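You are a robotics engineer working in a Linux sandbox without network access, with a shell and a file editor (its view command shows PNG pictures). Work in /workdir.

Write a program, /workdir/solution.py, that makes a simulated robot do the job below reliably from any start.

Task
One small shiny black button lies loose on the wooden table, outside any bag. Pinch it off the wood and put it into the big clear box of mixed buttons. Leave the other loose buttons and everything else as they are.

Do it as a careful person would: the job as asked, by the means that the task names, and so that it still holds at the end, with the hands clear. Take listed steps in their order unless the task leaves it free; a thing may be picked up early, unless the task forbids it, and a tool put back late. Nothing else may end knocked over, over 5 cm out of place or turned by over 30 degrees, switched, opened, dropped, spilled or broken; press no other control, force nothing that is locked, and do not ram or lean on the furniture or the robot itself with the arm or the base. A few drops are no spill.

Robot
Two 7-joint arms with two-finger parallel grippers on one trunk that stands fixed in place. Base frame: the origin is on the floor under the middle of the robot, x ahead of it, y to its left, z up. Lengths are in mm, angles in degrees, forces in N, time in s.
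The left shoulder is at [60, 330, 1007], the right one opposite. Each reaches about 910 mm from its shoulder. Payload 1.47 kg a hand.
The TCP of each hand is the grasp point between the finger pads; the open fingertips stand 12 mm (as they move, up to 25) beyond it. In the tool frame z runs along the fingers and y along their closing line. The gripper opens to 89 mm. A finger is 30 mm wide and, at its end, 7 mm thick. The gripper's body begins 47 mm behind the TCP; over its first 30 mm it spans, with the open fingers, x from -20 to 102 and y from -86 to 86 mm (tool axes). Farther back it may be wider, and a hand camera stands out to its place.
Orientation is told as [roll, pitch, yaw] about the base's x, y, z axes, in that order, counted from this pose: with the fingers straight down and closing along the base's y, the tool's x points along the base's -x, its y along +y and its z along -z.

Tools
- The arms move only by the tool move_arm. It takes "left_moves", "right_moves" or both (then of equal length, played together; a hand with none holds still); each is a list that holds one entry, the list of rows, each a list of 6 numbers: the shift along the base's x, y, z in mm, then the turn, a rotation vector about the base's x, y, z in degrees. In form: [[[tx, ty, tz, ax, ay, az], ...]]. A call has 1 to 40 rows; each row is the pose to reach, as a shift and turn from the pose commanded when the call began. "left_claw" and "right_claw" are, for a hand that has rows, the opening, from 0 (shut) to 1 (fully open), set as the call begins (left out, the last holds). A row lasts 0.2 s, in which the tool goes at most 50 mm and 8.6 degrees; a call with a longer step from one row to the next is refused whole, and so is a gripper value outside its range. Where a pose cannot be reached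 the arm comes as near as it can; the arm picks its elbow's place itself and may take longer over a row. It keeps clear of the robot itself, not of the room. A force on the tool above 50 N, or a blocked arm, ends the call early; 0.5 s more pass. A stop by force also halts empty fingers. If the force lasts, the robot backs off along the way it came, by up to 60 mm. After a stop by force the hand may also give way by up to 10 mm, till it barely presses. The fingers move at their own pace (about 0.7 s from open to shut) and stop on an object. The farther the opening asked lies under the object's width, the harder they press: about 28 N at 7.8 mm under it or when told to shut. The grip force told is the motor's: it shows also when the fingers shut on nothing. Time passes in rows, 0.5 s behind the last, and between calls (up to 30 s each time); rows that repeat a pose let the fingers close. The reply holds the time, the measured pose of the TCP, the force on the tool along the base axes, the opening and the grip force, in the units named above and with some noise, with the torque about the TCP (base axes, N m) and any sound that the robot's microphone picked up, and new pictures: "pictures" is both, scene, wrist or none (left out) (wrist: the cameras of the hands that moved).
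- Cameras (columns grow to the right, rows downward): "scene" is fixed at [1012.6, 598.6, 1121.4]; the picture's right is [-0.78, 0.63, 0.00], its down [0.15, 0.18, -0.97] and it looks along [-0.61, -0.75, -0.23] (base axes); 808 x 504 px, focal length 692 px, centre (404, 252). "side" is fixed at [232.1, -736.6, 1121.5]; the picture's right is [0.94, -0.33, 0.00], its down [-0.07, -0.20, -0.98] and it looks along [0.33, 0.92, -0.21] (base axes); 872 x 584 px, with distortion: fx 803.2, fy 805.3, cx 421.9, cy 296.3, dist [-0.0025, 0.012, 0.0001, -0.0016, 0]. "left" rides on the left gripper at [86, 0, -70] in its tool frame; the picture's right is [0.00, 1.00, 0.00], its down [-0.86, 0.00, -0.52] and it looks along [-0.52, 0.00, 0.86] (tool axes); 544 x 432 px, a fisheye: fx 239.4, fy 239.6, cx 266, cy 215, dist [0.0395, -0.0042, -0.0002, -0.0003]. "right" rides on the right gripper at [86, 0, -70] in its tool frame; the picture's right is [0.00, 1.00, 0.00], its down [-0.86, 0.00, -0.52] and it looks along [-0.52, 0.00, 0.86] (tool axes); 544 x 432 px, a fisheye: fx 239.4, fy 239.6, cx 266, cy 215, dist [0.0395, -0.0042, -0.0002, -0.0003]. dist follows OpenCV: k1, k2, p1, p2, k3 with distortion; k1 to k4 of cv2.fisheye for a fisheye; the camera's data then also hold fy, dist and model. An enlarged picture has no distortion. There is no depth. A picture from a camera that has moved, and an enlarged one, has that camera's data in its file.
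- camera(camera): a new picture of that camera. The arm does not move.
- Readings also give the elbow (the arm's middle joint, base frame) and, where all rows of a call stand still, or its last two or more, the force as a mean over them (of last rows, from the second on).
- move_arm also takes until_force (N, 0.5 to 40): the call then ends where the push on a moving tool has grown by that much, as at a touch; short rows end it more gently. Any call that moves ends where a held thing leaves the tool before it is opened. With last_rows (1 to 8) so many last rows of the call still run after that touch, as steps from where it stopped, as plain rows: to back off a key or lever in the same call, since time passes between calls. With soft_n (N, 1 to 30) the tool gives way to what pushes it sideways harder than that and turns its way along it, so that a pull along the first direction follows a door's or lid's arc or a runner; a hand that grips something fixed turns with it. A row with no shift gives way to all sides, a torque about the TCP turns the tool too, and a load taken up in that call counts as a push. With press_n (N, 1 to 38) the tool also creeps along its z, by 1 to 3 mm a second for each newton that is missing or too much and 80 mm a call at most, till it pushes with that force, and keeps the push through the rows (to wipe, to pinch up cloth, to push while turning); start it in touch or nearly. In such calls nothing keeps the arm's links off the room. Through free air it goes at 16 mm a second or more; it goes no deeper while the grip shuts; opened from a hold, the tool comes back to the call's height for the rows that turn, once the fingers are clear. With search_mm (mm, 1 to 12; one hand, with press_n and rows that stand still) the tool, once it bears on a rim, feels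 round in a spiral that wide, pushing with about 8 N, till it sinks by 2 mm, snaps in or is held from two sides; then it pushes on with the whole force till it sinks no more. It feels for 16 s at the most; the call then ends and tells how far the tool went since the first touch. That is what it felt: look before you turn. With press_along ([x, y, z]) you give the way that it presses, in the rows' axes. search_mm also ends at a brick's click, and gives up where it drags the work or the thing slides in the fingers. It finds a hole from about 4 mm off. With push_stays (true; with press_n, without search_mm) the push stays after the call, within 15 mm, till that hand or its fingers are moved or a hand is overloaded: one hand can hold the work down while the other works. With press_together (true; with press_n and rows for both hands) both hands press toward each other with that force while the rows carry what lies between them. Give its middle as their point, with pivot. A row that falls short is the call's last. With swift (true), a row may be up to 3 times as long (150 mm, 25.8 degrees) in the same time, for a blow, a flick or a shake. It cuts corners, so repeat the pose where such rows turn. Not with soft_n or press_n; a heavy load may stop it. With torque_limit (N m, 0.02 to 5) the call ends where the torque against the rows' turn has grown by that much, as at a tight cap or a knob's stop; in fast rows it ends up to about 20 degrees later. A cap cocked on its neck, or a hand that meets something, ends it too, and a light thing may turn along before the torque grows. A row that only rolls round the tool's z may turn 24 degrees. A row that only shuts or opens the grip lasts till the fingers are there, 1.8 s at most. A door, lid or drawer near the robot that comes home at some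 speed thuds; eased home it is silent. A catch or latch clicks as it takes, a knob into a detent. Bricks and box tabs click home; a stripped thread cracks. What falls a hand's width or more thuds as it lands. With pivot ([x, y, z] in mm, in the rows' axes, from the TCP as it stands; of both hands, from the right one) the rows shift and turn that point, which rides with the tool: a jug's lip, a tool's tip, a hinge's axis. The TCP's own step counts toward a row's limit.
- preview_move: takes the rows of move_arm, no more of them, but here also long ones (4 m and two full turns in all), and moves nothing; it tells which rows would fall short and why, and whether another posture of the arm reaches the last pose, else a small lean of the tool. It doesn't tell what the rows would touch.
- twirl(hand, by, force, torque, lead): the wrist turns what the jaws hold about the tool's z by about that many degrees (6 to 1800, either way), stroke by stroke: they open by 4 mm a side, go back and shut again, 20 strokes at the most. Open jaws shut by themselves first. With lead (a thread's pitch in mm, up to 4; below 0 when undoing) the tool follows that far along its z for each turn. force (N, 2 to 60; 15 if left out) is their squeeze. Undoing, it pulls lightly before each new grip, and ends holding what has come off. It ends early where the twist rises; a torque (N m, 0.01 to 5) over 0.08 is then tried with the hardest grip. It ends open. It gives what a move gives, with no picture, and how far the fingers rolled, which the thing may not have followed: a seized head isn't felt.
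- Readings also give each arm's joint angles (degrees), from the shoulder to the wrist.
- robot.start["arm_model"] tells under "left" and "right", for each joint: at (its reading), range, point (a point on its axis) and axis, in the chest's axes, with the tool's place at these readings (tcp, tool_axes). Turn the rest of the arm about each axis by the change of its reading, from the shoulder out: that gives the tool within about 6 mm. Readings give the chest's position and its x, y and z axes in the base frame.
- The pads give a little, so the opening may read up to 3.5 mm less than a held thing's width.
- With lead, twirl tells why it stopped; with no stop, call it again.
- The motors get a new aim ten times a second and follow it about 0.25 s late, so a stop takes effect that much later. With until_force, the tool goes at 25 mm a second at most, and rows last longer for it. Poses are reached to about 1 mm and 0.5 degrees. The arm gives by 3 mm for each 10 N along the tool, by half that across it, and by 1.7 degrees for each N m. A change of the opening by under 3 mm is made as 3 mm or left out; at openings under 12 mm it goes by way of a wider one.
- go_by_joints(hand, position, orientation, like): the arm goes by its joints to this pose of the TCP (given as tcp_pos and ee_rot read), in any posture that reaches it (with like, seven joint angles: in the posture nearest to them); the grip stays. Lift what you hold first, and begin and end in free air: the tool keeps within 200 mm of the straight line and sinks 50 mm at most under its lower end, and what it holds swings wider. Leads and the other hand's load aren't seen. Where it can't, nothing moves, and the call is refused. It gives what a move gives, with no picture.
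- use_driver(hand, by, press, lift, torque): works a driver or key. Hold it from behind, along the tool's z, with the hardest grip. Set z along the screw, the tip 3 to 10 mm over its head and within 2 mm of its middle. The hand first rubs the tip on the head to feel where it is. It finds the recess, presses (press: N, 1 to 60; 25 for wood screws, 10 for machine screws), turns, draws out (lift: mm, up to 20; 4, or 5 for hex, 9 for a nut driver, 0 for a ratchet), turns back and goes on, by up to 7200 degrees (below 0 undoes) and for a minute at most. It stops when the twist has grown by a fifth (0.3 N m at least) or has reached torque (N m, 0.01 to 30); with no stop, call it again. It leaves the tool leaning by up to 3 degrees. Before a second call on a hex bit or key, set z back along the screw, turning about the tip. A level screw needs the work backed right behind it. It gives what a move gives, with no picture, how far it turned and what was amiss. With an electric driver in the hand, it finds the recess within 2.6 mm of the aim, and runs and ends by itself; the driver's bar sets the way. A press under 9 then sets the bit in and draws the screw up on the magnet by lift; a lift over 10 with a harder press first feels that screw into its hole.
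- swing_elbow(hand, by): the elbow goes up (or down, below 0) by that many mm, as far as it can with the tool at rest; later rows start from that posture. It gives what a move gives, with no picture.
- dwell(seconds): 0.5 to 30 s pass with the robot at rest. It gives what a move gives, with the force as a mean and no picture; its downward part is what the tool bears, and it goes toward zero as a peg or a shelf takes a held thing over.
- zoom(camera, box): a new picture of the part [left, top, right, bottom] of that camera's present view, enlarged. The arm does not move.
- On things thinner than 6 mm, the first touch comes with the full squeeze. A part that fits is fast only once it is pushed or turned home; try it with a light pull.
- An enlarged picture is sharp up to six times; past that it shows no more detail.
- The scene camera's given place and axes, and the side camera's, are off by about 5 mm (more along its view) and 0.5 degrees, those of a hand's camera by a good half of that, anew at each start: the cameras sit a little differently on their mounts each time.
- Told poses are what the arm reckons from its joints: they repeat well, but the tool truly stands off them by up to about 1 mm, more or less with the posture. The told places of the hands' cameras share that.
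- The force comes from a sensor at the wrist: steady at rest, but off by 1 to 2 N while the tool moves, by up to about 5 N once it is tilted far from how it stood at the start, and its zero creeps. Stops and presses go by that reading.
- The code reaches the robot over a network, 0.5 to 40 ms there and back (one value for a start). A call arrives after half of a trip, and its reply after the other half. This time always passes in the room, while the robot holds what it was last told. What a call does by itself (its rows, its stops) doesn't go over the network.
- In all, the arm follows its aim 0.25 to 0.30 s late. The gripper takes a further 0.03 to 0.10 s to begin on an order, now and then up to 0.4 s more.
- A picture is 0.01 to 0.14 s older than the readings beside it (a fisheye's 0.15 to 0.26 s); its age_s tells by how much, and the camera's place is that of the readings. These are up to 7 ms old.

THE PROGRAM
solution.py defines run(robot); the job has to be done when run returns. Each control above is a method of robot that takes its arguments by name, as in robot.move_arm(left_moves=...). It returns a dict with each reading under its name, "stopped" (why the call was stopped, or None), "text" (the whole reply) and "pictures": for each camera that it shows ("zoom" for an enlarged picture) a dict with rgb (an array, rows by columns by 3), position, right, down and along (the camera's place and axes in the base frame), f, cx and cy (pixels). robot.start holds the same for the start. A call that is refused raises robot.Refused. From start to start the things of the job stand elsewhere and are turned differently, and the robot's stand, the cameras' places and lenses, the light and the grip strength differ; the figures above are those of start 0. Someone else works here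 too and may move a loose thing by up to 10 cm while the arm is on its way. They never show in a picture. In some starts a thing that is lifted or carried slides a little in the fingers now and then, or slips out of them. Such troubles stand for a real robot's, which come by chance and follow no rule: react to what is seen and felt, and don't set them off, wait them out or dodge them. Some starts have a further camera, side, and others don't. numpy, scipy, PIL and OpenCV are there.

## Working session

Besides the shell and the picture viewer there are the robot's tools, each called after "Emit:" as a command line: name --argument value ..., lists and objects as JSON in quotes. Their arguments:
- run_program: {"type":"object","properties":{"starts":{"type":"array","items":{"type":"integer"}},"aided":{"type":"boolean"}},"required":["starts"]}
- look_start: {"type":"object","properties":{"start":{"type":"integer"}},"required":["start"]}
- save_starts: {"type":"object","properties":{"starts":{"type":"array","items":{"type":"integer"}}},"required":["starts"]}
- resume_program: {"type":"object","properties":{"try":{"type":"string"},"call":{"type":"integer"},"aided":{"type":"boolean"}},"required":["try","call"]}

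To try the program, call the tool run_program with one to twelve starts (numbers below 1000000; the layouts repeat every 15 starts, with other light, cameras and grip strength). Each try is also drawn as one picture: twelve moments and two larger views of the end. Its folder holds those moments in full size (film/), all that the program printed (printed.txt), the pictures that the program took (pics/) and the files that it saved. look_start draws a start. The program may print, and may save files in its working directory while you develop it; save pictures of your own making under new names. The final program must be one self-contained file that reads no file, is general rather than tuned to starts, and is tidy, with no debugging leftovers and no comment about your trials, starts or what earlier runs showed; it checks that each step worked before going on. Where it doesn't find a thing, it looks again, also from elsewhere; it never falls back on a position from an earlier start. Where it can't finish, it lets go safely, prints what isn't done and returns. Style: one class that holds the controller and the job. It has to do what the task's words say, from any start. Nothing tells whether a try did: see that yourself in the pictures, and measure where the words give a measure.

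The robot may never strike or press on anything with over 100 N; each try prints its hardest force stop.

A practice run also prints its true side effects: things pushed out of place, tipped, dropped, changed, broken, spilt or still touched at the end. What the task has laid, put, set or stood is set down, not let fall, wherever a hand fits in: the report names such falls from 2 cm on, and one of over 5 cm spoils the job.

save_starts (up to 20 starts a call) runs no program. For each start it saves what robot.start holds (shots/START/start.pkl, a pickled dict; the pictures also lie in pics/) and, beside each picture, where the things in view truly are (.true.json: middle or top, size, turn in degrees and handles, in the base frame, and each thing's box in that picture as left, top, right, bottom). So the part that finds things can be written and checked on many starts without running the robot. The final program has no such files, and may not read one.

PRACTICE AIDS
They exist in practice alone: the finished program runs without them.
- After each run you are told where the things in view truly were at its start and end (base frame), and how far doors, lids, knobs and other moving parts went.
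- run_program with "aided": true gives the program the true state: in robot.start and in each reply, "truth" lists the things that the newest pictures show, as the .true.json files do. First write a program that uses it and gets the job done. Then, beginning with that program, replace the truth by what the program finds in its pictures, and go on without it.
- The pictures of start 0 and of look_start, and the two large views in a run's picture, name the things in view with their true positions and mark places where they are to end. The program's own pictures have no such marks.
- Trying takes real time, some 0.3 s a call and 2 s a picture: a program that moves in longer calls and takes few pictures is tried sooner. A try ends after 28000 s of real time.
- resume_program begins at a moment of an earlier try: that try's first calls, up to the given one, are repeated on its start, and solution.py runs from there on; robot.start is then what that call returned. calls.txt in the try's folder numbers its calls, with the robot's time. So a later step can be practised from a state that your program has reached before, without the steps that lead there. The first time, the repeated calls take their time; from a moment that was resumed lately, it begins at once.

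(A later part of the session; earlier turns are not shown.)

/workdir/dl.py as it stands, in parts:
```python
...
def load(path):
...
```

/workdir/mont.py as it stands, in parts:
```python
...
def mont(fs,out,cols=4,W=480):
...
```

```bash
cd /workdir; sed -n 400,800p job.py; cat devwrap.py
```

```text
            print("The left arm goes on in the posture that it has.")

    # Looking

    def placed(self, picture, hand):
        """The picture, with the pose of the hand that took it."""
        tool = self.attitude(hand).as_matrix() @ TOOL_DOWN
        return {**picture, "tcp": self.tcp(hand), "tool": tool}

    def look(self, hand="left", after=0.5):
        """A picture from a hand's camera, once the arms have rested for so many seconds."""
        self.take(self.robot.dwell(seconds=after))
        return self.placed(self.robot.camera(camera=hand)["pictures"][hand], hand)

    def look_from(self, lookout):
        self.rise()
        self.travel([*lookout[:2], LOOK_Z], lookout[2], opening=OPENING)
        return self.look()

    def enlarge(self, picture, centre, half, z):
        """A sharp picture of a level square in the left camera's view, or None if out of view."""
        column, row, inside = project(picture, at_height(square_grid(centre, half, half / 10), z))
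        if inside.mean() < 0.15:
            return None
        box = [int(column[inside].min()), int(row[inside].min()),
               int(column[inside].max()) + 1, int(row[inside].max()) + 1]
        return self.placed(self.robot.zoom(camera="left", box=box)["pictures"]["zoom"], "left")

    def map_wood(self, picture):
        """Add a picture to the maps of the bare wood and of the table's edge."""
        image, seen = top_view(picture, self.map, self.table_z)
        self.wood |= seen & woody(blur(image, 0.7))
        labels = ndimage.label(morph(self.wood, cv2.MORPH_OPEN, 15.0 / MAP_STEP))[0]
        areas = np.bincount(labels.ravel(), weights=labels.ravel() > 0)
        boards = np.argwhere((areas > 0.1 * areas.max())[labels])[:, ::-1].astype(np.int32)
        table = cv2.fillConvexPoly(np.zeros(labels.shape, np.uint8), cv2.convexHull(boards), 1)
        self.inland = MAP_STEP * (ndimage.distance_transform_edt(table)
                                  - ndimage.distance_transform_edt(1 - table))

    def map_relief(self, pair):
        """Add a stereo pair to the map of how high things stand on the table."""
        self.relief = np.fmin(self.relief, stereo_heights(pair, self.map, self.seen_z, 4.0))

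    def measure_heap(self, pair):
        """Find how high the buttons lie in the box and where to lay one more; False if unclear."""
        (middle, yaw), step = self.box, 1.2
        grid = square_grid(middle, 84.0, step)
        heights, inside = stereo_heights(pair, grid, self.seen_z, 1.0), -self.outside_box(grid)
        if np.isfinite(heights[inside > 55.0]).mean() < 0.5:
            return False
        self.heap_top = min(np.nanpercentile(heights[inside > 55.0], 97), BOX_HEIGHT)
        depth = np.clip(np.nan_to_num(self.heap_top - heights, nan=15.0), 0.0, 15.0)
        depth = np.where(inside > 62.0, blur(depth, 9.0 / step), np.inf)
        fall = depth + OPENING / 2 * np.linalg.norm(lean(grid), axis=-1)
        self.summit = (grid[peak(-depth)] - middle) @ turn(yaw)
        self.landing = (grid[peak(-fall)] - middle) @ turn(yaw)
        return True

    def survey(self):
        """Map the table, find the box on it and measure how high the buttons lie in it."""
        for self.lookouts in LOOKOUTS:
            pair = [self.look_from(lookout) for lookout in self.lookouts]
            self.table_z = self.seen_z = self.seen_z or table_height(pair, self.map)
            if self.table_z is None:
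                continue
            for picture in pair:
                self.map_wood(picture)
            self.map_relief(pair)
            fits = [fit_box(picture, self.map, self.table_z) for picture in pair]
            score, *self.box = max(fits, key=lambda fit: fit[0])
            if score > BOX_MATCH and self.measure_heap(pair):
                return
        raise RuntimeError("the box of buttons was not found on the table")

    def follow_box(self):
        """Check with the right hand's camera that nobody has moved the box."""
        score, middle, yaw = fit_box(self.look("right"), self.map, self.table_z)
        if score > BOX_MATCH and np.linalg.norm(middle - self.box[0]) > 30.0:
            self.box = [middle, yaw]

    def outside_box(self, points):
        """How far points lie outside the box's rim, seen from above; below 0 inside."""
        middle, yaw = self.box
        return (np.abs((points - middle) @ turn(yaw)) - BOX_SIZE / 2).max(axis=-1)

    def in_box(self, spot):
        """The place on the table of a spot given in the box's axes."""
        middle, yaw = self.box
        return middle + turn(yaw) @ spot

    def obstacles(self):
        """The map of how high things stand; what could not be measured counts as tall."""
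        heights = np.where(self.wood | (self.inland < 2 * MAP_STEP), 0.0, self.relief)
        gap, nearest = ndimage.distance_transform_edt(np.isnan(heights), return_indices=True)
        heights = np.where(gap * MAP_STEP < 15.0, heights[tuple(nearest)], BOX_HEIGHT)
        heights = ndimage.median_filter(heights, size=5)
        heights[self.outside_box(self.map) < 0.0] = BOX_HEIGHT
        heights[self.outside_box(self.map) < -RIM_WIDTH] = self.heap_top
        return np.minimum(heights, BOX_HEIGHT)

    def buttons_on_table(self, picture, centre, half):
        """The black buttons on the table that an enlarged part of this picture shows."""
        close_up = self.enlarge(picture, centre, half, self.table_z)
        buttons = black_buttons(close_up, centre, half, self.table_z) if close_up else []
        return [{**button, "picture": close_up} for button in buttons
                if self.outside_box(button["place"]) > -10.0
                and sample(self.inland, self.map, button["place"][None])[0] > -5.0]

    def scan(self, picture):
        """Yield the black buttons in the left camera's view, going through it tile by tile."""
        pitch = 0.6 * (picture["position"][2] - self.table_z)
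        ahead = picture["position"][:2] + 0.2 * pitch * turn(self.yaw)[:, 0]
        tiles = square_grid(ahead, pitch, pitch).reshape(-1, 2)
        for centre in sorted(tiles, key=lambda tile: np.linalg.norm(tile - ahead)):
            image, seen = top_view(picture, square_grid(centre, pitch / 2, 3.0), self.table_z)
            if (seen & woody(image)).mean() > 0.02:
                yield from self.buttons_on_table(picture, centre, pitch / 2 + 20.0)

    def sightings(self):
        """Yield the black buttons seen from where the hand is, then from every lookout."""
        yield from self.scan(self.look())
        for lookouts in LOOKOUTS:
            pair = []
            for lookout in lookouts:
                pair.append(self.look_from(lookout))
                self.map_wood(pair[-1])
                yield from self.scan(pair[-1])
            self.map_relief(pair)

    def search(self):
        """The button on bare wood, else the likeliest one near where it was last; or None."""
        nearby = []
        for button in self.sightings():
            moved = np.linalg.norm(button["place"] - self.last_place)
            if button["on_wood"] or (moved < 2 * BUTTON_WIDTH and button["free"] > 0.9):
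                return button
            if moved < STRAY:
                nearby.append(button)
        return max(nearby, key=lambda button: button["free"], default=None)

    # The heap in the box

    def stirred(self, before, after):
        """The part of the heap that looks different in two pictures from one place."""
        grid, z = square_grid(self.box[0], 70.0, 1.0), self.seen_z + self.heap_top
        (first, seen), (second, _) = top_view(before, grid, z), top_view(after, grid, z)
        return (np.abs(detail(first, 1.5, 8.0) - detail(second, 1.5, 8.0)) > 0.12)[seen].mean()

    def wait_for_rest(self):
        """Draw back and watch the heap till it lies still; returns the last picture."""
        picture = self.look_from(self.lookouts[1])
        for _ in range(8):
            before, picture = picture, self.look(after=15.0)
            if self.stirred(before, picture) < 0.003:
                break
        return picture

    def settle_heap(self):
        """Graze the heap and measure it again: as it slumps, it would throw a loose button out."""
        self.follow_box()
        above = self.over(self.in_box(self.summit), HOVER)
        self.travel(above, opening=0.0)
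        before = self.look()
        for height in self.heap_top + np.arange(6.0, -25.0, -3.0):
            touched = self.feel_down(height)
            self.move(above)
            if touched or self.stirred(before, self.look()) > 0.25:
                break
        self.wait_for_rest()
        self.measure_heap([self.look_from(lookout) for lookout in self.lookouts])

    # Pinching

    def plan_pinch(self, button):
        """The yaw, and the button's place along the pads, that leave the hand the most room."""
        place, step = button["place"], 0.5
        grid = square_grid(place, 45.0, step)
        image, seen = top_view(button["picture"], grid, self.table_z)
        warm = warmth(blur(image, 1.0))
        distance = np.linalg.norm(grid - place, axis=-1)
        ground = np.median(warm[(distance > 9.0) & (distance < 14.0)])
        foreign = seen & (warm < 0.72 * ground) & (distance > 9.0)
        foreign = morph(foreign, cv2.MORPH_OPEN, 1.5 / step) | (distance > 60.0)
        crowding = np.clip(1.0 - ndimage.distance_transform_edt(~foreign) * step / 5.0, 0.0, 1.0)
        sweep = square_grid((0.0, 0.0), OPENING / 2 + FINGER_THICKNESS, 1.0).reshape(-1, 2)
        sweep = sweep[np.abs(sweep[:, 0]) <= FINGER_WIDTH / 2]
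        obstacles = self.obstacles()
        sight, sight_heights = sight_lines()
        yaws, plans = np.arange(-20, 325, 5), []
        rolls = self.state["left_joint angles"][-1] + yaws - self.yaw
        for yaw in yaws[np.abs(rolls) < WRIST_RANGE]:
            axes = tool_plane(yaw)
            points, heights = hand_underside(yaw, 3.0 + len(self.missed_yaws))
            points, heights = points[heights > 20.0], heights[heights > 20.0]
            # A button that shoots out of the jaws goes along their closing line.
            shot = sample(self.inland, self.map, place + np.outer([-40.0, 40.0], axes[:, 1])).min()
            cost = max(50.0 - shot, 0.0) / 5.0 + abs(yaw - 45.0) / 60.0
            cost += sum(abs(yaw - missed) < 15.0 for missed in self.missed_yaws)
            if button["on_edge"]:
                cost += 200.0 * (button["axis"] @ axes[:, 1]) ** 2
            for offset in range(-11, 12):
                centre = place - offset * axes[:, 0]
                clash = sample(obstacles, self.map, centre + points) - heights
                crowd = sample(crowding, grid, centre + sweep @ axes.T).sum()
                hidden = sample(obstacles, self.map, centre + sight @ axes.T) > sight_heights
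                plans.append((cost + offset ** 2 / 12.0 + crowd / 8.0 + 10.0 * hidden.any()
                              + np.maximum(clash, 0.0).sum() / 20.0, yaw, offset))
        return min(plans)[1:]

    def straddle(self, place, yaw, offset):
        """Stand the open fingers on the table on both sides of the button."""
        axes, aim = tool_plane(yaw), np.array([offset, 0.0])
        self.travel(self.over(place - axes @ aim, HOVER), yaw)
        doubt = 18.0 if self.table_z == self.seen_z else 4.0
        for _ in range(3):
            if not self.feel_down(-20.0) or self.tip_height() > doubt:
                return False
            tips = self.tcp() - [0.0, 0.0, TIP]
            picture = self.enlarge(self.look(), tips[:2], 30.0, tips[2])
            seen = between_jaws(picture, self.opening(), aim)
            if seen is None:
                return False
            error = seen - aim
            if np.abs(error).max() < 2.5:
                self.table_z = tips[2]
                return True
            self.travel([self.tcp() + [0.0, 0.0, 16.0], self.tcp() + [*(axes @ error), 16.0]])
        return False

    def pinch(self, button):
        """Look at the button from straight above, then take it between the fingertips."""
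        self.last_place = place = button["place"]
        self.rise()
        aside = place - CAMERA_MOUNT[0] * tool_plane(self.yaw)[:, 0]
        self.travel(self.over(aside, HOVER), opening=OPENING)
        buttons = [seen for seen in self.buttons_on_table(self.look(), place, 70.0)
                   if np.linalg.norm(seen["place"] - place) < 30.0]
        if not buttons:
            return False
        button = max(buttons, key=lambda seen: seen["free"])
        yaw, offset = self.plan_pinch(button)
        if self.straddle(button["place"], yaw, offset):
            self.stay(press_n=TOUCH)
            self.stay(4, opening=0.0, press_n=TOUCH)
            by_faces = abs(self.opening() - BUTTON_THICKNESS) < 1.0
            if self.holding() and (by_faces or self.opening() > BUTTON_WIDTH - 4.0):
                return True
        self.missed_yaws.append(yaw)
        return False

    # Carrying

    def route(self, goal):
        """TCP positions of a low way to the goal, round tall things and back from the edge."""
        obstacles = self.obstacles()
        lowest = np.zeros_like(obstacles)
        points, heights = hand_underside(self.yaw, CLEARANCE)
        for height in np.unique(heights):
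            cells = np.rint(points[heights == height] / MAP_STEP).astype(int) + 40
            footprint = np.zeros((81, 81), np.uint8)
            footprint[tuple(cells.T)] = 1
            lowest = np.maximum(lowest, cv2.dilate(obstacles, footprint) - height)
        toll = 1.0 + lowest / 10.0 + np.clip(50.0 - self.inland, 0.0, None) / 15.0
        toll += 20.0 * np.linalg.norm(lean(self.map), axis=-1)
        start = self.tcp()[:2]
        bends = square_grid((start + goal) / 2, 240.0, 15.0).reshape(-1, 1, 2)
        t = np.linspace(0.0, 1.0, 121)[:, None]
        curves = (1 - t) ** 2 * start + 2 * t * (1 - t) * bends + t ** 2 * goal
        steps = np.linalg.norm(np.gradient(curves, axis=1), axis=-1)
        best = np.argmin((sample(toll, self.map, curves) * steps).sum(axis=1))
        curve, way = curves[best], np.cumsum(steps[best])
        needed = np.minimum(sample(lowest, self.map, curve) + CLEARANCE, CROSSING)
        stops, stride = np.linspace(way[0], way[-1], int(way[-1] / 22.0) + 2, retstep=True)
        # The arm lags behind its aim, so it starts to climb a whole stride early.
        return [self.over(curve[np.abs(way - stop).argmin()],
                          needed[(way > stop - stride / 2) & (way < stop + stride)].max())
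                for stop in stops]

    def carry(self):
        """Take the button over the rim, as low as is safe all the way; False if it slips out."""
        self.follow_box()
        for _ in range(3):
            self.move(self.route(self.in_box(self.landing)))
            if self.holding():
                self.follow_box()
            if not self.holding():
                return False
            if self.outside_box(self.tcp()[:2]) < -40.0:
                return True
        raise RuntimeError("the hand did not get over the box")

    def set_down(self):
        """Lower the button to the heap and let go; fingers that dig in would bring others out."""
        self.feel_down(self.heap_top + HEAP_GAP)
        if not self.holding():
            return False
        if self.tip_height() > self.heap_top + HEAP_GAP + 5.0:
            raise RuntimeError("the fingers did not get down to the buttons in the box")
        self.let_go()
        return True

    def table_is_clear(self):
        """See that the button has not come out of the box as the heap came to rest."""
        picture = self.wait_for_rest()
        return not self.thud and not any(button["on_wood"] for button in self.scan(picture))

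    # The job

    def put_button_in_box(self):
        over_box = False
        for _ in range(ATTEMPTS):
            button = self.search()
            if not button and self.thud:
                raise RuntimeError("it was heard to fall and was not found again")
            if not button and over_box:
                print("The button slipped out over the box and is nowhere on the table.")
                return
            if not button:
                raise RuntimeError("no loose black button was found on the table")
            self.thud = False
            if self.pinch(button) and self.carry() and self.set_down() and self.table_is_clear():
                return
            self.last_place = self.tcp()[:2]
            over_box = self.outside_box(self.last_place) < CLEARANCE
            self.let_go()
            if over_box:
                self.wait_for_rest()
        raise RuntimeError("the button would not stay in the fingers")

    def back_out(self):
        """Lay a button that is still held back on the table, and lift the hand clear."""
        if self.holding():
            self.move(self.route(self.last_place))
            self.feel_down(-20.0)
        self.let_go()

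    def run(self):
        try:
            self.get_ready()
            self.survey()
            self.settle_heap()
            self.put_button_in_box()
            print("Done: the black button is in the box.")
        except (RuntimeError, self.robot.Refused) as reason:
            print(f"Not done: the black button is not in the box, since {reason}.")
            self.back_out()


def run(robot):
    ButtonJob(robot).run()


# ---- development wrapper ----
import pickle, time as _time, sys as _sys
_run = run
class _Proxy:
    def __init__(s, r):
        s._r = r; s.start = r.start; s.Refused = r.Refused; s.log = [("start", "start", {}, r.start)]; s.f = open("log.txt", "w")
    def __getattr__(s, n):
        def f(**k):
            fr = _sys._getframe(1); names = []
            while fr and fr.f_code.co_name not in ("run", "put_button_in_box"): names.append(fr.f_code.co_name); fr = fr.f_back
            tag = "/".join(x for x in names[::-1] if x not in ("play", "<listcomp>", "move"))
            o = getattr(s._r, n)(**k)
            s.log.append((tag, n, k, o))
            b = [(t["centre"], t.get("tilt")) for t in o.get("truth", []) or [] if t["name"] == "small button" and t["size"][0] == 12.0][:1] if o.get("pictures") else ""
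            rows = len((k.get("left_moves") or [[]])[0])
            print(len(s.log) - 1, tag, n, rows or "", o.get("time_s"), (o.get("stopped") or "")[:75], o.get("left_tcp_pos", ""), o.get("left_ee_rot", [""] * 3)[2], o.get("left_contact_force", ""), o.get("left_gripper_width", ""), o.get("left_gripper_force", ""), b or "", file=s.f, flush=True)
            return o
        return f
def _trace(cls, name, px, show=False):
    g = getattr(cls, name) if cls else globals()[name]
    def w(*a, **k):
        r = g(*a, **k)
        with np.printoptions(precision=1, suppress=True):
            extra = ""
            if name in ("carry", "set_down", "pinch", "table_is_clear"):
                j = a[0]; extra = f"h={j.tip_height():.0f} w={j.state['left_gripper_width']} out={j.outside_box(j.tcp()[:2]):.0f} heap={j.heap_top}"
                px.short.append(f"{name}:{(f'ok({j.heap_top:.0f})' if name == 'set_down' else 'ok') if r else 'NO(' + extra + ')'}")
            if name == "stirred": px.short.append("." if r < .25 else "!")
            if name == "measure_heap":
                j = a[0]; extra = f"top={j.heap_top:.0f}"; px.short.append(extra if r else "heap:NO")
            if name == "buttons_on_table":
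                if r: print("   >> seen", [{k: v for k, v in b.items() if k != "picture"} for b in r], file=px.f, flush=True)
            else: print("   >>", name, np.array(r).round(0).tolist() if name == "route" else r, extra, file=px.f, flush=True)
        return r
    if cls: setattr(cls, name, w)
    else: globals()[name] = w
def run(robot):
    px = _Proxy(robot); px.short = []
    for n in ("stirred", "measure_heap", "plan_pinch", "route", "buttons_on_table", "carry", "set_down", "pinch", "table_is_clear"): _trace(ButtonJob, n, px)
    for n in ("between_jaws", "fit_box", "table_height"): _trace(None, n, px)
    try:
        _run(px)
        j = ButtonJob(robot); j.state = robot.dwell(seconds=3.0); j.yaw = 45.0
        j.move([300.0, 620.0, 1150.0], 150.0)
        tr = [(t, [x["centre"] for x in o["truth"] if x["name"] == "small button" and x["size"][0] == 12.0]) for t, n, k, o in px.log if n in ("move_arm", "dwell") and o.get("truth")]
        last = max(i for i, (t, c) in enumerate(tr) if "carry" in t or "set_down/feel" in t)
        c = np.array([c[0] for t, c in tr[last:] if c])
        px.short.append(f"| z {c[0][2]-740:.0f}>{c[1][2]-740:.0f}>{c[-1][2]-740:.0f} moved {np.linalg.norm(c[1]-c[0]):.0f}+{np.linalg.norm(c[-1]-c[1]):.0f}")
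    finally:
        print(" ".join(px.short).replace(". ", "."))
        for t, n, k, o in px.log:
            for p in o.get("pictures", {}).values(): p["rgb"] = cv2.imencode(".jpg", p["rgb"], [1, 97])[1]
        pickle.dump(px.log, open("log.pkl", "wb"))
```

```bash
cd /workdir; ls runs | tail -20; cat dl.py mont.py t20.py; sed -n 1,200p runs/034_start53/log.txt | cut -c1-220 | sed -n 60,150p
```

```text
028_start51
029_start47
030_start47
031_start47
032_start45
032_start47
033_start41
033_start46
034_start52
034_start53
034_start54
034_start55
034_start56
034_start57
034_start58
034_start59
034_start60
034_start61
034_start62
034_start63
import pickle,cv2,numpy as np,glob
from scipy.spatial.transform import Rotation as Rot
import job as J
np.set_printoptions(suppress=True,precision=2,linewidth=200)
def load(path):
    L=pickle.load(open(path+'/log.pkl','rb')); pics=[]; last=None
    for i,(t,n,k,o) in enumerate(L):
        if 'left_tcp_pos' in o: last=o
        for c,p in o.get('pictures',{}).items():
            p['rgb']=cv2.imdecode(p['rgb'],1) if p['rgb'].ndim<3 else p['rgb']
            if c in('left','zoom','right') and i:
                h='right' if c=='right' else 'left'
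                p.update(tool=Rot.from_euler('xyz',last[h+'_ee_rot'],degrees=True).as_matrix()@J.TOOL_DOWN,tcp=np.array(last[h+'_tcp_pos']),width=last[h+'_gripper_width'],tag=t,i=i,cam=c,truth=o.get('truth'))
                pics.append(p)
    return L,pics
def button(L):
    return np.array(L[0][3]['truth'][0]['centre'])
import sys,cv2,numpy as np,os
def mont(fs,out,cols=4,W=480):
    ims=[]
    for f in fs:
        im=cv2.imread(f) if isinstance(f,str) else f
        s=W/max(im.shape[:2]); im=cv2.resize(im,None,fx=s,fy=s,interpolation=cv2.INTER_AREA)
        c=np.zeros((W,W,3),np.uint8); c[:im.shape[0],:im.shape[1]]=im[:W,:W]
        if isinstance(f,str): cv2.putText(c,os.path.basename(f)[:-4],(5,18),0,.6,(0,255,255),2)
        ims.append(c)
    while len(ims)%cols: ims.append(ims[0]*0)
    cv2.imwrite(out,np.vstack([np.hstack(ims[i:i+cols]) for i in range(0,len(ims),cols)]))
if __name__=='__main__': mont(sys.argv[4:],sys.argv[1],int(sys.argv[2]),int(sys.argv[3]))
from dl import *; from mont import mont
import sys
ims=[]
L,P=load('runs/'+sys.argv[1])
for p in P:
    if 'straddle' in p['tag'] and p['cam']=='zoom' and len(ims)<24:
        grid=J.square_grid((0,0),32,.2); pts=p['tcp']+J.at_height(grid,J.TIP)@p['tool'].T
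        im=J.colours_at(p,pts)[0]
        b=[t for t in p['truth'] if t['name']=='small button' and t['size'][0]==12][0]['centre']; tr=((np.array(b)-p['tcp'])@p['tool'])[:2]
        print(p['i'],tr)
        w=J.warmth(J.blur(im,1.2))
        ims+= [np.clip(im*1.5,0,255).astype(np.uint8)[...,::-1].copy(),cv2.applyColorMap(np.clip(w*400+40,0,255).astype(np.uint8),cv2.COLORMAP_TURBO)]
        cv2.putText(ims[-2],f"{p['i']}",(2,18),0,.6,(0,255,255),2)
mont(ims,'v/m.png',6,280)
47 settle_heap/wait_for_rest/look_from/look dwell  65.7  [530.0, 149.7, 1040.3] 45.2 [-0.3, 0.7, 0.0] 24.0 0.1 
48 settle_heap/wait_for_rest/look_from/look camera  None       [([450.0, 275.0, 741.0], 0)]
49 settle_heap/wait_for_rest/look dwell  81.3  [530.0, 149.8, 1040.3] 45.2 [-0.3, 0.7, 0.1] 24.0 0.1 
50 settle_heap/wait_for_rest/look camera  None       [([450.0, 275.0, 741.0], 0)]
   >> stirred 0.0006538906493637141 
51 settle_heap/look_from/travel move_arm 3 82.6  [649.6, 129.4, 1039.1] 45.1 [-0.3, 0.1, -0.6] 24.0 0.0 
52 settle_heap/look_from/look dwell  83.6  [649.9, 129.8, 1039.8] 45.1 [-0.3, 0.5, -0.5] 24.0 0.1 
53 settle_heap/look_from/look camera  None       [([450.0, 275.0, 741.0], 0)]
54 settle_heap/look_from/travel move_arm 3 84.8  [529.9, 150.1, 1039.4] 44.6 [-0.3, 0.3, -0.4] 24.0 0.1 
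55 settle_heap/look_from/look dwell  85.8  [530.0, 150.2, 1039.9] 44.6 [0.0, 0.2, -0.2] 24.0 0.1 
56 settle_heap/look_from/look camera  None       [([450.0, 275.0, 741.0], 0)]
   >> measure_heap True top=63
57 search/sightings/look dwell  87.2  [530.0, 150.2, 1039.9] 44.6 [0.0, 0.1, 0.0] 24.0 0.1 
58 search/sightings/look camera  None       [([450.0, 275.0, 741.0], 0)]
59 search/sightings/scan/w/buttons_on_table/enlarge zoom  None       [([450.0, 275.0, 741.0], 0)]
60 search/sightings/scan/w/buttons_on_table/enlarge zoom  None       [([450.0, 275.0, 741.0], 0)]
61 search/sightings/scan/w/buttons_on_table/enlarge zoom  None       [([450.0, 275.0, 741.0], 0)]
   >> seen [{'place': array([450.8, 274. ]), 'axis': array([0.7, 0.7]), 'free': np.float64(1.0), 'on_edge': np.False_, 'on_wood': np.True_}]
62 w/pinch/travel move_arm 6 89.2  [511.7, 334.4, 870.0] 45.0 [-0.1, 0.0, 0.5] 24.0 0.0 
63 w/pinch/look dwell  90.2  [511.2, 334.7, 869.9] 45.0 [-0.7, 0.1, -0.1] 24.0 0.1 
64 w/pinch/look camera  None       [([450.0, 275.0, 741.0], 0)]
65 w/pinch/w/buttons_on_table/enlarge zoom  None       [([450.0, 275.0, 741.0], 0)]
   >> seen [{'place': array([451. , 275.7]), 'axis': array([-1. , -0.2]), 'free': np.float64(1.0), 'on_edge': np.False_, 'on_wood': np.True_}]
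   >> plan_pinch (np.int64(45), 0) 
66 w/pinch/straddle/travel move_arm 2 91.6  [451.3, 275.2, 868.7] 45.0 [-0.3, 0.3, 0.1] 24.0 0.0 
67 w/pinch/straddle/feel_down move_arm 31 97.8 stopped in row 28 (left hand): the force on the tool changed by as much as  [451.8, 275.3, 765.5] 45.0 [-0.5, 0.3, 0.3] 24.0 0.1 
68 w/pinch/straddle/look dwell  98.8  [451.7, 275.5, 765.5] 45.0 [-0.5, 0.0, 0.1] 24.0 0.1 
69 w/pinch/straddle/look camera  None       [([450.0, 275.0, 741.0], 0)]
70 w/pinch/straddle/enlarge zoom  None       [([450.0, 275.0, 741.0], 0)]
   >> between_jaws [1.5 0.8] 
71 w/pinch/stay move_arm 1 99.7  [452.0, 275.5, 765.4] 45.1 [-0.8, 0.6, 2.5] 23.5 0.1 
72 w/pinch/stay move_arm 4 101.2  [451.4, 275.6, 765.6] 45.1 [-0.8, 0.5, 3.6] 11.9 25.7 
   >> pinch True h=0 w=11.9 out=252 heap=63.0
73 w/carry/follow_box/look dwell  102.2  [451.5, 275.6, 765.6] 45.1 [-0.8, 0.5, 3.7] 11.9 25.7 
74 w/carry/follow_box/look camera  None       [([451.0, 275.0, 742.0], 2)]
   >> fit_box (np.float32(0.8094568), array([722.,   1.]), -44) 
   >> route [[452.0, 276.0, 776.0], [464.0, 262.0, 776.0], [479.0, 245.0, 776.0], [495.0, 228.0, 776.0], [506.0, 215.0, 776.0], [520.0, 199.0, 776.0], [534.0, 184.0, 776.0], [550.0, 166.0, 776.0], [563.0, 152.0, 782.0], 
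75 w/carry move_arm 19 105.2 stopped in row 7 (left hand): the held thing left the tool; the commanded p [526.5, 191.5, 774.7] 45.1 [-0.5, 0.6, 0.3] 0.0 21.0 
   >> carry False h=9 w=0.0 out=140 heap=63.0
76 let_go/stay move_arm 5 106.9  [526.6, 191.4, 774.7] 45.1 [-0.6, 0.5, 0.1] 24.0 0.0 
77 let_go/rise move_arm 9 109.3  [526.4, 191.0, 798.9] 45.1 [-0.2, 0.5, -0.3] 24.0 0.0 
78 let_go/rise move_arm 2 111.0  [526.4, 191.3, 867.2] 45.1 [-0.4, 0.7, -0.2] 24.0 0.0 
79 search/sightings/look dwell  112.0  [526.4, 191.3, 867.2] 45.1 [-0.2, 0.4, -0.2] 24.0 0.1 
80 search/sightings/look camera  None       [([486.0, 180.0, 741.0], 0)]
81 search/sightings/scan/w/buttons_on_table/enlarge zoom  None       [([486.0, 180.0, 741.0], 0)]
   >> seen [{'place': array([486.6, 180.2]), 'axis': array([-0.9, -0.5]), 'free': np.float64(1.0), 'on_edge': np.False_, 'on_wood': np.True_}]
82 w/pinch/travel move_arm 2 113.0  [547.7, 240.9, 868.2] 44.7 [-0.4, 0.9, -0.3] 24.0 0.0 
83 w/pinch/look dwell  114.1  [547.6, 240.7, 868.3] 44.7 [-0.5, 0.5, -0.2] 24.0 0.0 
84 w/pinch/look camera  None       [([486.0, 180.0, 741.0], 0)]
85 w/pinch/w/buttons_on_table/enlarge zoom  None       [([486.0, 180.0, 741.0], 0)]
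   >> seen [{'place': array([486.5, 180.8]), 'axis': array([-0.9,  0.4]), 'free': np.float64(1.0), 'on_edge': np.False_, 'on_wood': np.True_}]
   >> plan_pinch (np.int64(45), 0) 
86 w/pinch/straddle/travel move_arm 2 115.4  [485.7, 180.8, 868.3] 45.3 [-0.9, 0.4, -0.4] 24.0 0.0 
87 w/pinch/straddle/feel_down move_arm 31 121.5 stopped in row 28 (left hand): the force on the tool changed by as much as  [486.1, 180.3, 765.2] 44.7 [-0.3, 0.4, 0.0] 24.0 0.0 
88 w/pinch/straddle/look dwell  122.5  [486.2, 180.2, 765.2] 44.7 [-0.5, 0.2, 0.1] 24.0 0.0 
89 w/pinch/straddle/look camera  None       [([486.0, 180.0, 741.0], 0)]
90 w/pinch/straddle/enlarge zoom  None       [([486.0, 180.0, 741.0], 0)]
   >> between_jaws [0.8 0. ] 
91 w/pinch/stay move_arm 1 123.4  [486.3, 180.2, 765.1] 44.7 [-0.9, 0.7, 2.4] 24.0 0.1 
92 w/pinch/stay move_arm 4 125.1  [486.5, 180.5, 765.1] 44.7 [-0.9, 0.6, 2.7] 11.6 26.0 
   >> pinch True h=-0 w=11.6 out=161 heap=63.0
93 w/carry/follow_box/look dwell  126.2  [486.5, 180.5, 765.1] 44.7 [-0.7, 0.8, 2.6] 11.6 25.6 
94 w/carry/follow_box/look camera  None       [([486.0, 180.0, 741.0], 0)]
   >> fit_box (np.float32(0.80158097), array([722.,   1.]), -44) 
   >> route [[486.0, 180.0, 775.0], [505.0, 186.0, 775.0], [523.0, 177.0, 775.0], [541.0, 164.0, 775.0], [557.0, 150.0, 781.0], [571.0, 137.0, 815.0], [587.0, 123.0, 836.0], [603.0, 107.0, 850.0], [618.0, 91.0, 850.0], [
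95 w/carry move_arm 15 129.6 stopped in row 9 (left hand): the held thing left the tool; the commanded p [602.0, 107.1, 848.1] 45.2 [-0.4, 0.4, -0.2] 0.0 20.8 
   >> carry False h=83 w=0.0 out=27 heap=63.0
96 let_go/stay move_arm 5 131.5  [602.3, 107.0, 848.4] 45.2 [-0.2, 0.2, -0.2] 24.0 0.0 
97 let_go/rise move_arm 7 133.5  [602.5, 107.2, 868.7] 45.2 [-0.5, 0.0, -0.1] 24.0 0.0 
98 search/sightings/look dwell  134.5  [602.3, 107.2, 868.2] 45.2 [-0.5, 0.0, -0.4] 24.0 0.0 
99 search/sightings/look camera  None       [([604.0, 116.0, 745.0], 180)]
100 search/sightings/scan/w/buttons_on_table/enlarge zoom  None       [([604.0, 116.0, 745.0], 180)]
101 search/sightings/scan/w/buttons_on_table/enlarge zoom  None       [([604.0, 116.0, 745.0], 180)]
102 search/sightings/scan/w/buttons_on_table/enlarge zoom  None       [([604.0, 116.0, 745.0], 180)]
103 search/sightings/scan/w/buttons_on_table/enlarge zoom  None       [([604.0, 116.0, 745.0], 180)]
104 search/sightings/scan/w/buttons_on_table/enlarge zoom  None       [([604.0, 116.0, 745.0], 180)]
105 search/sightings/scan/w/buttons_on_table/enlarge zoom  None       [([604.0, 116.0, 745.0], 180)]
106 search/sightings/look_from/travel move_arm 4 136.4  [649.2, 130.2, 1040.3] 44.9 [-0.3, 0.4, -0.3] 24.0 0.1 
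107 search/sightings/look_from/look dwell  137.4  [649.0, 130.3, 1039.4] 44.9 [-0.3, 0.3, -0.4] 24.0 0.1 
108 search/sightings/look_from/look camera  None       [([604.0, 116.0, 745.0], 180)]
109 search/sightings/scan/w/buttons_on_table/enlarge zoom  None       [([604.0, 116.0, 745.0], 180)]
   >> seen [{'place': array([605.2, 116.3]), 'axis': array([-1. ,  0.2]), 'free': np.float64(0.7542372881355932), 'on_edge': np.False_, 'on_wood': np.False_}]
110 search/sightings/scan/w/buttons_on_table/enlarge zoom  None       [([604.0, 116.0, 745.0], 180)]
111 search/sightings/scan/w/buttons_on_table/enlarge zoom  None       [([604.0, 116.0, 745.0], 180)]
112 search/sightings/scan/w/buttons_on_table/enlarge zoom  None       [([604.0, 116.0, 745.0], 180)]
113 search/sightings/scan/w/buttons_on_table/enlarge zoom  None       [([604.0, 116.0, 745.0], 180)]
114 search/sightings/scan/w/buttons_on_table/enlarge zoom  None       [([604.0, 116.0, 745.0], 180)]
115 search/sightings/look_from/travel move_arm 3 139.3  [530.2, 149.3, 1040.2] 44.9 [-0.4, 0.6, 0.1] 24.0 0.1 
116 search/sightings/look_from/look dwell  140.4  [530.5, 149.2, 1039.7] 44.9 [-0.4, 0.5, -0.1] 24.0 0.1 
117 search/sightings/look_from/look camera  None       [([604.0, 116.0, 745.0], 180)]
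118 search/sightings/scan/w/buttons_on_table/enlarge zoom  None       [([604.0, 116.0, 745.0], 180)]
```

```bash
cd /workdir; sed -n 150,260p runs/034_start53/log.txt | cut -c1-200 | grep -v "enlarge zoom" | head -70; python3 - <<'E'
from dl import *; from mont import mont
L,P=load('runs/034_start53')
ims=[]
for p in P:
    if p['cam']=='zoom' and ('pinch' in p['tag']) and p['i']>100 and len(ims)<6:
        ims.append(p['rgb'][...,::-1].copy()); cv2.putText(ims[-1],str(p['i']),(5,30),0,1,(0,255,255),2)
for p in P:
    if p['i'] in (108,117): ims.append(p['rgb'][...,::-1].copy())
mont(ims,'v/m.png',4,420)
for t in L[0][3]['truth']:
    if t['centre'][2]<750 : print(t['name'],t['centre'],t['size'])
E
```

```text
   >> seen [{'place': array([605.1, 116.3]), 'axis': array([-1. , -0.2]), 'free': np.float64(0.740587931923672), 'on_edge': np.False_, 'on_wood': np.False_}]
123 search/sightings/look_from/travel move_arm 6 143.9  [700.2, 330.6, 1042.0] 44.9 [-0.3, 0.5, 0.1] 24.0 0.0 
124 search/sightings/look_from/look dwell  144.9  [700.2, 330.5, 1041.8] 45.0 [-0.6, 0.6, 0.0] 24.0 0.1 
125 search/sightings/look_from/look camera  None       [([604.0, 116.0, 745.0], 180)]
   >> seen [{'place': array([604.5, 116.3]), 'axis': array([0.5, 0.9]), 'free': np.float64(0.7289905519641969), 'on_edge': np.False_, 'on_wood': np.False_}]
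134 search/sightings/look_from/travel move_arm 3 147.0  [599.6, 389.9, 1039.4] 45.0 [-1.0, 0.7, 0.2] 24.0 0.0 
135 search/sightings/look_from/look dwell  148.0  [599.8, 389.8, 1039.4] 44.9 [-0.5, 0.3, -0.1] 24.0 0.0 
136 search/sightings/look_from/look camera  None       [([604.0, 116.0, 745.0], 180)]
   >> seen [{'place': array([604.7, 116. ]), 'axis': array([0.4, 0.9]), 'free': np.float64(0.7779970399605328), 'on_edge': np.False_, 'on_wood': np.False_}]
145 search/sightings/look_from/travel move_arm 6 150.8  [399.7, 300.2, 1039.8] 90.2 [-0.5, 0.4, -0.1] 24.0 0.2 
146 search/sightings/look_from/look dwell  151.8  [399.9, 300.1, 1039.9] 90.1 [-0.6, 0.5, -0.3] 24.0 0.2 
147 search/sightings/look_from/look camera  None       [([604.0, 116.0, 745.0], 180)]
   >> seen [{'place': array([605.1, 115.6]), 'axis': array([-1. ,  0.3]), 'free': np.float64(0.7574683544303797), 'on_edge': np.False_, 'on_wood': np.False_}]
153 search/sightings/look_from/travel move_arm 3 154.3  [400.2, 181.5, 1040.4] 90.1 [-0.7, 0.3, -0.3] 24.0 0.1 
154 search/sightings/look_from/look dwell  155.3  [400.1, 181.4, 1040.3] 90.1 [-0.3, 0.5, -0.2] 24.0 0.0 
155 search/sightings/look_from/look camera  None       [([604.0, 116.0, 745.0], 180)]
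   >> seen [{'place': array([605.2, 115.6]), 'axis': array([-1. , -0.1]), 'free': np.float64(0.7312531454453951), 'on_edge': np.False_, 'on_wood': np.False_}]
160 search/sightings/look_from/travel move_arm 11 159.0  [620.0, -0.7, 1039.4] 9.8 [-0.5, 0.2, -0.3] 24.0 0.0 
161 search/sightings/look_from/look dwell  160.0  [620.0, -0.4, 1039.9] 9.9 [-0.4, 0.4, -0.3] 24.0 0.0 
162 search/sightings/look_from/look camera  None       [([604.0, 116.0, 745.0], 180)]
   >> seen [{'place': array([605.5, 116.5]), 'axis': array([-0.8,  0.6]), 'free': np.float64(0.7442786069651741), 'on_edge': np.False_, 'on_wood': np.False_}]
168 search/sightings/look_from/travel move_arm 3 162.4  [500.0, -0.9, 1039.8] 9.9 [-0.7, 0.8, 0.0] 24.0 0.1 
169 search/sightings/look_from/look dwell  163.4  [500.0, -0.8, 1039.8] 9.9 [-0.5, 0.4, -0.2] 24.0 0.0 
170 search/sightings/look_from/look camera  None       [([692.0, 179.0, 741.0], 0)]
177 w/pinch/travel move_arm 7 167.1  [689.3, 130.9, 868.9] 9.9 [-0.1, 0.4, -0.1] 24.0 0.1 
178 w/pinch/look dwell  168.1  [689.5, 130.6, 868.6] 9.9 [-0.6, 0.4, -0.2] 24.0 0.1 
179 w/pinch/look camera  None       [([604.0, 116.0, 745.0], 180)]
   >> seen [{'place': array([605.8, 116.6]), 'axis': array([-1. ,  0.1]), 'free': np.float64(0.7760691975012013), 'on_edge': np.False_, 'on_wood': np.False_}]
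   >> plan_pinch (np.int64(320), -11) 
181 w/pinch/straddle/travel/travel/travel move_arm 10 171.7  [689.4, 130.6, 867.9] 87.9 [-0.4, 0.6, -0.2] 24.0 0.0 
182 w/pinch/straddle/travel/travel move_arm 10 174.2  [689.3, 130.4, 868.9] 164.8 [-0.5, 0.8, -0.2] 24.0 0.1 
183 w/pinch/straddle/travel/travel move_arm 10 176.8  [689.7, 130.8, 868.6] -117.2 [-0.6, 0.5, -0.3] 24.0 0.0 
184 w/pinch/straddle/travel move_arm 10 179.3  [596.9, 124.3, 868.4] -40.2 [-0.6, 0.4, -0.1] 24.0 0.1 
185 w/pinch/straddle/feel_down move_arm 31 185.4 stopped in row 28 (left hand): the force on the tool changed by as much as  [597.4, 123.5, 765.4] -40.1 [-0.6, 0.3, 0.1] 24.0 0.1 
186 w/pinch/straddle/look dwell  186.5  [597.5, 123.4, 765.4] -40.1 [-0.5, 0.4, 0.2] 24.0 0.0 
187 w/pinch/straddle/look camera  None       [([604.0, 116.0, 745.0], 180)]
   >> between_jaws [-13.  -2.] 
189 w/pinch/stay move_arm 1 187.3  [597.1, 123.6, 765.3] -40.1 [0.1, 0.0, 1.5] 24.0 0.3 
190 w/pinch/stay move_arm 4 188.9  [597.4, 123.8, 765.4] -40.1 [-1.9, 0.8, 4.6] 20.8 25.7 
   >> pinch False h=0 w=20.8 out=42 heap=63.0
191 let_go/stay move_arm 5 191.0  [597.3, 123.8, 765.4] -40.1 [-0.4, 0.2, -0.3] 23.5 0.0 
192 let_go/rise move_arm 9 193.4  [597.2, 123.9, 787.7] -40.2 [-0.3, 0.3, -0.7] 23.5 0.2 
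193 let_go/rise move_arm 2 194.5  [597.2, 123.3, 868.5] -39.7 [0.0, 0.2, -0.3] 23.5 0.1 
194 search/sightings/look dwell  195.6  [597.4, 123.3, 868.3] -39.6 [-0.4, 0.4, -0.3] 23.5 0.0 
195 search/sightings/look camera  None       [([604.0, 116.0, 745.0], 180)]
   >> seen [{'place': array([605.4, 116.1]), 'axis': array([-0.9,  0.3]), 'free': np.float64(0.7278195488721805), 'on_edge': np.False_, 'on_wood': np.False_}]
   >> seen [{'place': array([605.5, 116.1]), 'axis': array([-0.9,  0.3]), 'free': np.float64(0.7440828402366864), 'on_edge': np.False_, 'on_wood': np.False_}]
203 search/sightings/look_from/travel/travel move_arm 18 200.1  [597.5, 123.6, 868.4] -177.8 [-0.3, 0.3, -0.3] 23.5 0.0 
204 search/sightings/look_from/travel move_arm 18 204.4  [649.4, 130.6, 1040.3] 45.0 [-0.6, 0.2, -0.1] 23.5 0.0 
205 search/sightings/look_from/look dwell  205.4  [649.4, 130.6, 1040.5] 45.1 [-0.3, 0.2, -0.1] 23.5 0.0 
206 search/sightings/look_from/look camera  None       [([604.0, 116.0, 745.0], 180)]
   >> seen [{'place': array([605.2, 116.2]), 'axis': array([-1. ,  0.1]), 'free': np.float64(0.7633018398806564), 'on_edge': np.False_, 'on_wood': np.False_}]
213 search/sightings/look_from/travel move_arm 3 207.3  [530.2, 149.8, 1040.1] 45.1 [-0.7, 0.6, -0.2] 23.5 0.0 
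214 search/sightings/look_from/look dwell  208.3  [530.3, 149.8, 1039.6] 45.0 [-0.3, 0.3, -0.3] 23.5 0.0 
215 search/sightings/look_from/look camera  None       [([604.0, 116.0, 745.0], 180)]
small button [450.0, 275.0, 741.0] [12.0, 12.0, 3.0]
large button [608.0, 114.0, 742.0] [21.0, 20.0, 4.0]
large button [625.0, 142.0, 742.0] [21.0, 20.0, 4.0]Traceback (most recent call last):
  File "<stdin>", line 11, in <module>
KeyError: 'size'
```

View /workdir/v/m.png

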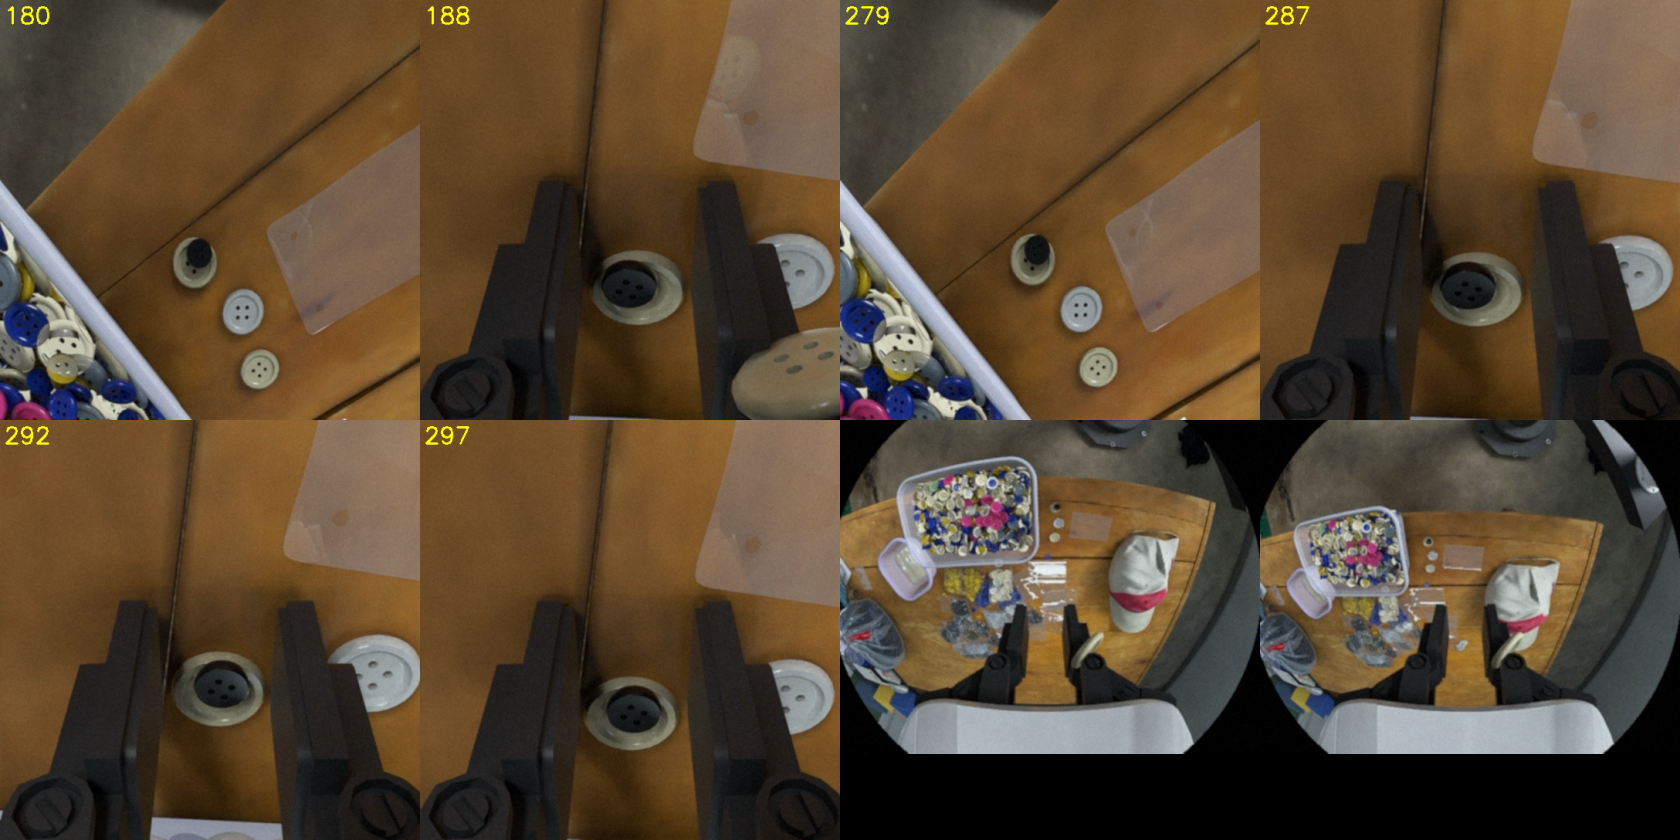

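```bash
cd /workdir; ls runs/034_start53; cat runs/034_start53/printed.txt | cut -c1-400 | head; sed -n 1,58p runs/034_start53/log.txt | cut -c1-200; python3 - <<'E'
from dl import *; from mont import mont
L,P=load('runs/034_start53')
ims=[]
for p in P:
    if p['cam']=='left' and p['i']<70:
        ims.append(p['rgb'][...,::-1].copy()); cv2.putText(ims[-1],str(p['i']),(5,30),0,1,(0,255,255),2)
print(len(ims))
mont(ims[2:18],'v/m.png',4,420)
E
```

```text
calls.txt
film
film.png
log.pkl
log.txt
pics
printed.txt
solution.py
Not done: the black button is not in the box, since the button would not stay in the fingers.
top=68 .......! .top=63 pinch:ok carry:NO(h=9 w=0.0 out=140 heap=63.0) pinch:ok carry:NO(h=83 w=0.0 out=27 heap=63.0) pinch:NO(h=0 w=20.8 out=42 heap=63.0) pinch:NO(h=16 w=23.5 out=40 heap=63.0) pinch:NO(h=-0 w=20.5 out=40 heap=63.0) pinch:NO(h=-0 w=20.5 out=39 heap=63.0) pinch:NO(h=0 w=20.5 out=39 heap=63.0) pinch:NO(h=0 w=20.5 out=39 heap=63.0) pinch:NO(h=0 w=20.5 out=39 heap=63.0) pinch:NO(h=0 
1 get_ready move_arm  2.4  [475.0, 352.0, 1115.8] 0.1 [0.4, 0.4, -0.2] 88.8 0.0 
2 get_ready go_by_joints  4.7  [530.0, 150.0, 1039.6] 45.2 [-0.4, 0.6, -0.5] 88.8 0.0 
3 survey/look_from/travel move_arm 3 6.6  [650.1, 129.9, 1041.2] 44.7 [-0.2, 0.3, 0.0] 23.5 0.0 
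4 survey/look_from/look dwell  7.6  [650.1, 129.9, 1041.1] 44.7 [0.0, 0.4, -0.2] 23.5 0.1 
5 survey/look_from/look camera  None       [([450.0, 275.0, 741.0], 0)]
6 survey/look_from/travel move_arm 3 9.6  [530.7, 150.1, 1039.0] 45.1 [-0.1, 0.3, -0.3] 23.5 0.1 
7 survey/look_from/look dwell  10.6  [530.7, 150.0, 1039.1] 45.1 [-0.2, 0.4, -0.1] 23.5 0.0 
8 survey/look_from/look camera  None       [([450.0, 275.0, 741.0], 0)]
   >> table_height 741.0 
   >> fit_box (np.float32(0.7585417), array([719.,   1.]), -44) 
   >> fit_box (np.float32(0.7043037), array([716.,   1.]), -44) 
   >> measure_heap True top=68
9 settle_heap/follow_box/look dwell  17.9  [530.8, 150.0, 1039.1] 45.1 [-0.1, 0.5, -0.1] 23.5 0.2 
10 settle_heap/follow_box/look camera  None       [([450.0, 275.0, 741.0], 0)]
   >> fit_box (np.float32(0.8176988), array([722.,  -2.]), -44) 
11 settle_heap/travel move_arm 8 22.2  [758.2, -43.9, 875.9] 46.4 [-0.2, 0.2, -0.2] 0.0 21.4 
12 settle_heap/look dwell  23.2  [758.1, -44.0, 875.8] 46.4 [-0.1, 0.2, -0.1] 0.0 21.1 
13 settle_heap/look camera  None       [([450.0, 275.0, 741.0], 0)]
14 settle_heap/feel_down move_arm 8 26.2  [757.6, -45.0, 844.7] 45.9 [0.3, 0.1, 0.3] 0.0 20.3 
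15 settle_heap move_arm 1 27.3  [759.2, -44.0, 875.0] 46.4 [0.0, 0.5, -0.4] 0.0 21.3 
16 settle_heap/look dwell  28.3  [759.3, -44.1, 875.0] 46.4 [-0.2, 0.3, 0.0] 0.0 21.1 
17 settle_heap/look camera  None       [([450.0, 275.0, 741.0], 0)]
   >> stirred 0.00991263440860215 
18 settle_heap/feel_down move_arm 9 30.7  [759.1, -44.1, 841.9] 46.4 [-0.1, 0.3, 0.2] 0.0 21.5 
19 settle_heap move_arm 1 32.2  [758.2, -45.0, 873.9] 46.4 [-0.1, 0.5, 0.1] 0.0 20.6 
20 settle_heap/look dwell  33.2  [758.2, -45.0, 874.1] 46.4 [-0.2, 0.3, 0.1] 0.0 21.3 
21 settle_heap/look camera  None       [([450.0, 275.0, 741.0], 0)]
   >> stirred 0.0240255376344086 
22 settle_heap/feel_down move_arm 9 36.4  [758.0, -44.6, 840.8] 46.1 [0.1, 0.3, -0.1] 0.0 21.1 
23 settle_heap move_arm 1 37.5  [758.6, -44.9, 875.1] 46.0 [0.4, 0.5, -0.2] 0.0 21.2 
24 settle_heap/look dwell  38.5  [758.7, -44.9, 875.2] 46.0 [0.2, 0.3, -0.2] 0.0 22.0 
25 settle_heap/look camera  None       [([450.0, 275.0, 741.0], 0)]
   >> stirred 0.012880824372759857 
26 settle_heap/feel_down move_arm 10 41.1  [758.7, -44.1, 836.5] 46.1 [-0.1, 0.4, 0.2] 0.0 21.4 
27 settle_heap move_arm 1 41.9  [757.7, -45.7, 871.9] 46.5 [-0.1, 0.5, -1.5] 0.0 21.0 
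28 settle_heap/look dwell  42.9  [758.7, -45.3, 875.1] 46.6 [-0.1, 0.8, -0.1] 0.0 21.4 
29 settle_heap/look camera  None       [([450.0, 275.0, 741.0], 0)]
   >> stirred 0.018593189964157705 
30 settle_heap/feel_down move_arm 11 45.6  [759.0, -45.2, 833.3] 46.3 [-0.3, 0.8, -0.4] 0.0 21.4 
31 settle_heap move_arm 1 46.4  [757.0, -43.9, 872.0] 46.2 [0.1, 0.2, -1.5] 0.0 21.4 
32 settle_heap/look dwell  47.4  [757.8, -44.7, 875.2] 46.3 [-0.3, 0.3, -0.1] 0.0 21.5 
33 settle_heap/look camera  None       [([450.0, 275.0, 741.0], 0)]
   >> stirred 0.01220878136200717 
34 settle_heap/feel_down move_arm 12 50.4  [758.3, -44.3, 830.2] 46.2 [-0.1, 0.1, 0.1] 0.0 21.1 
35 settle_heap move_arm 1 51.2  [759.0, -44.6, 874.1] 46.2 [0.3, 0.2, -0.3] 0.0 21.0 
36 settle_heap/look dwell  52.3  [758.9, -44.7, 874.6] 46.2 [-0.2, 0.3, 0.0] 0.0 20.8 
37 settle_heap/look camera  None       [([450.0, 275.0, 741.0], 0)]
   >> stirred 0.026657706093189962 
38 settle_heap/feel_down move_arm 12 55.2  [758.5, -44.7, 827.9] 46.3 [-0.1, 0.3, 0.0] 0.0 20.4 
39 settle_heap move_arm 2 56.2  [758.7, -44.8, 874.6] 46.2 [-0.1, 0.7, -0.7] 0.0 20.8 
40 settle_heap/look dwell  57.2  [758.7, -44.8, 874.6] 46.2 [-0.4, 0.4, 0.0] 0.0 21.2 
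41 settle_heap/look camera  None       [([450.0, 275.0, 741.0], 0)]
   >> stirred 0.039986559139784945 
42 settle_heap/feel_down move_arm 13 60.4  [758.6, -45.8, 826.2] 46.1 [-0.5, -0.1, 1.4] 0.0 20.9 
43 settle_heap move_arm 2 61.5  [758.5, -43.5, 873.1] 46.2 [-0.6, 0.5, 0.2] 0.0 21.2 
44 settle_heap/look dwell  62.5  [758.8, -43.2, 872.9] 46.2 [-0.2, 0.6, 0.1] 0.0 21.2 
45 settle_heap/look camera  None       [([450.0, 275.0, 741.0], 0)]
   >> stirred 0.5938060035842294 
18
```

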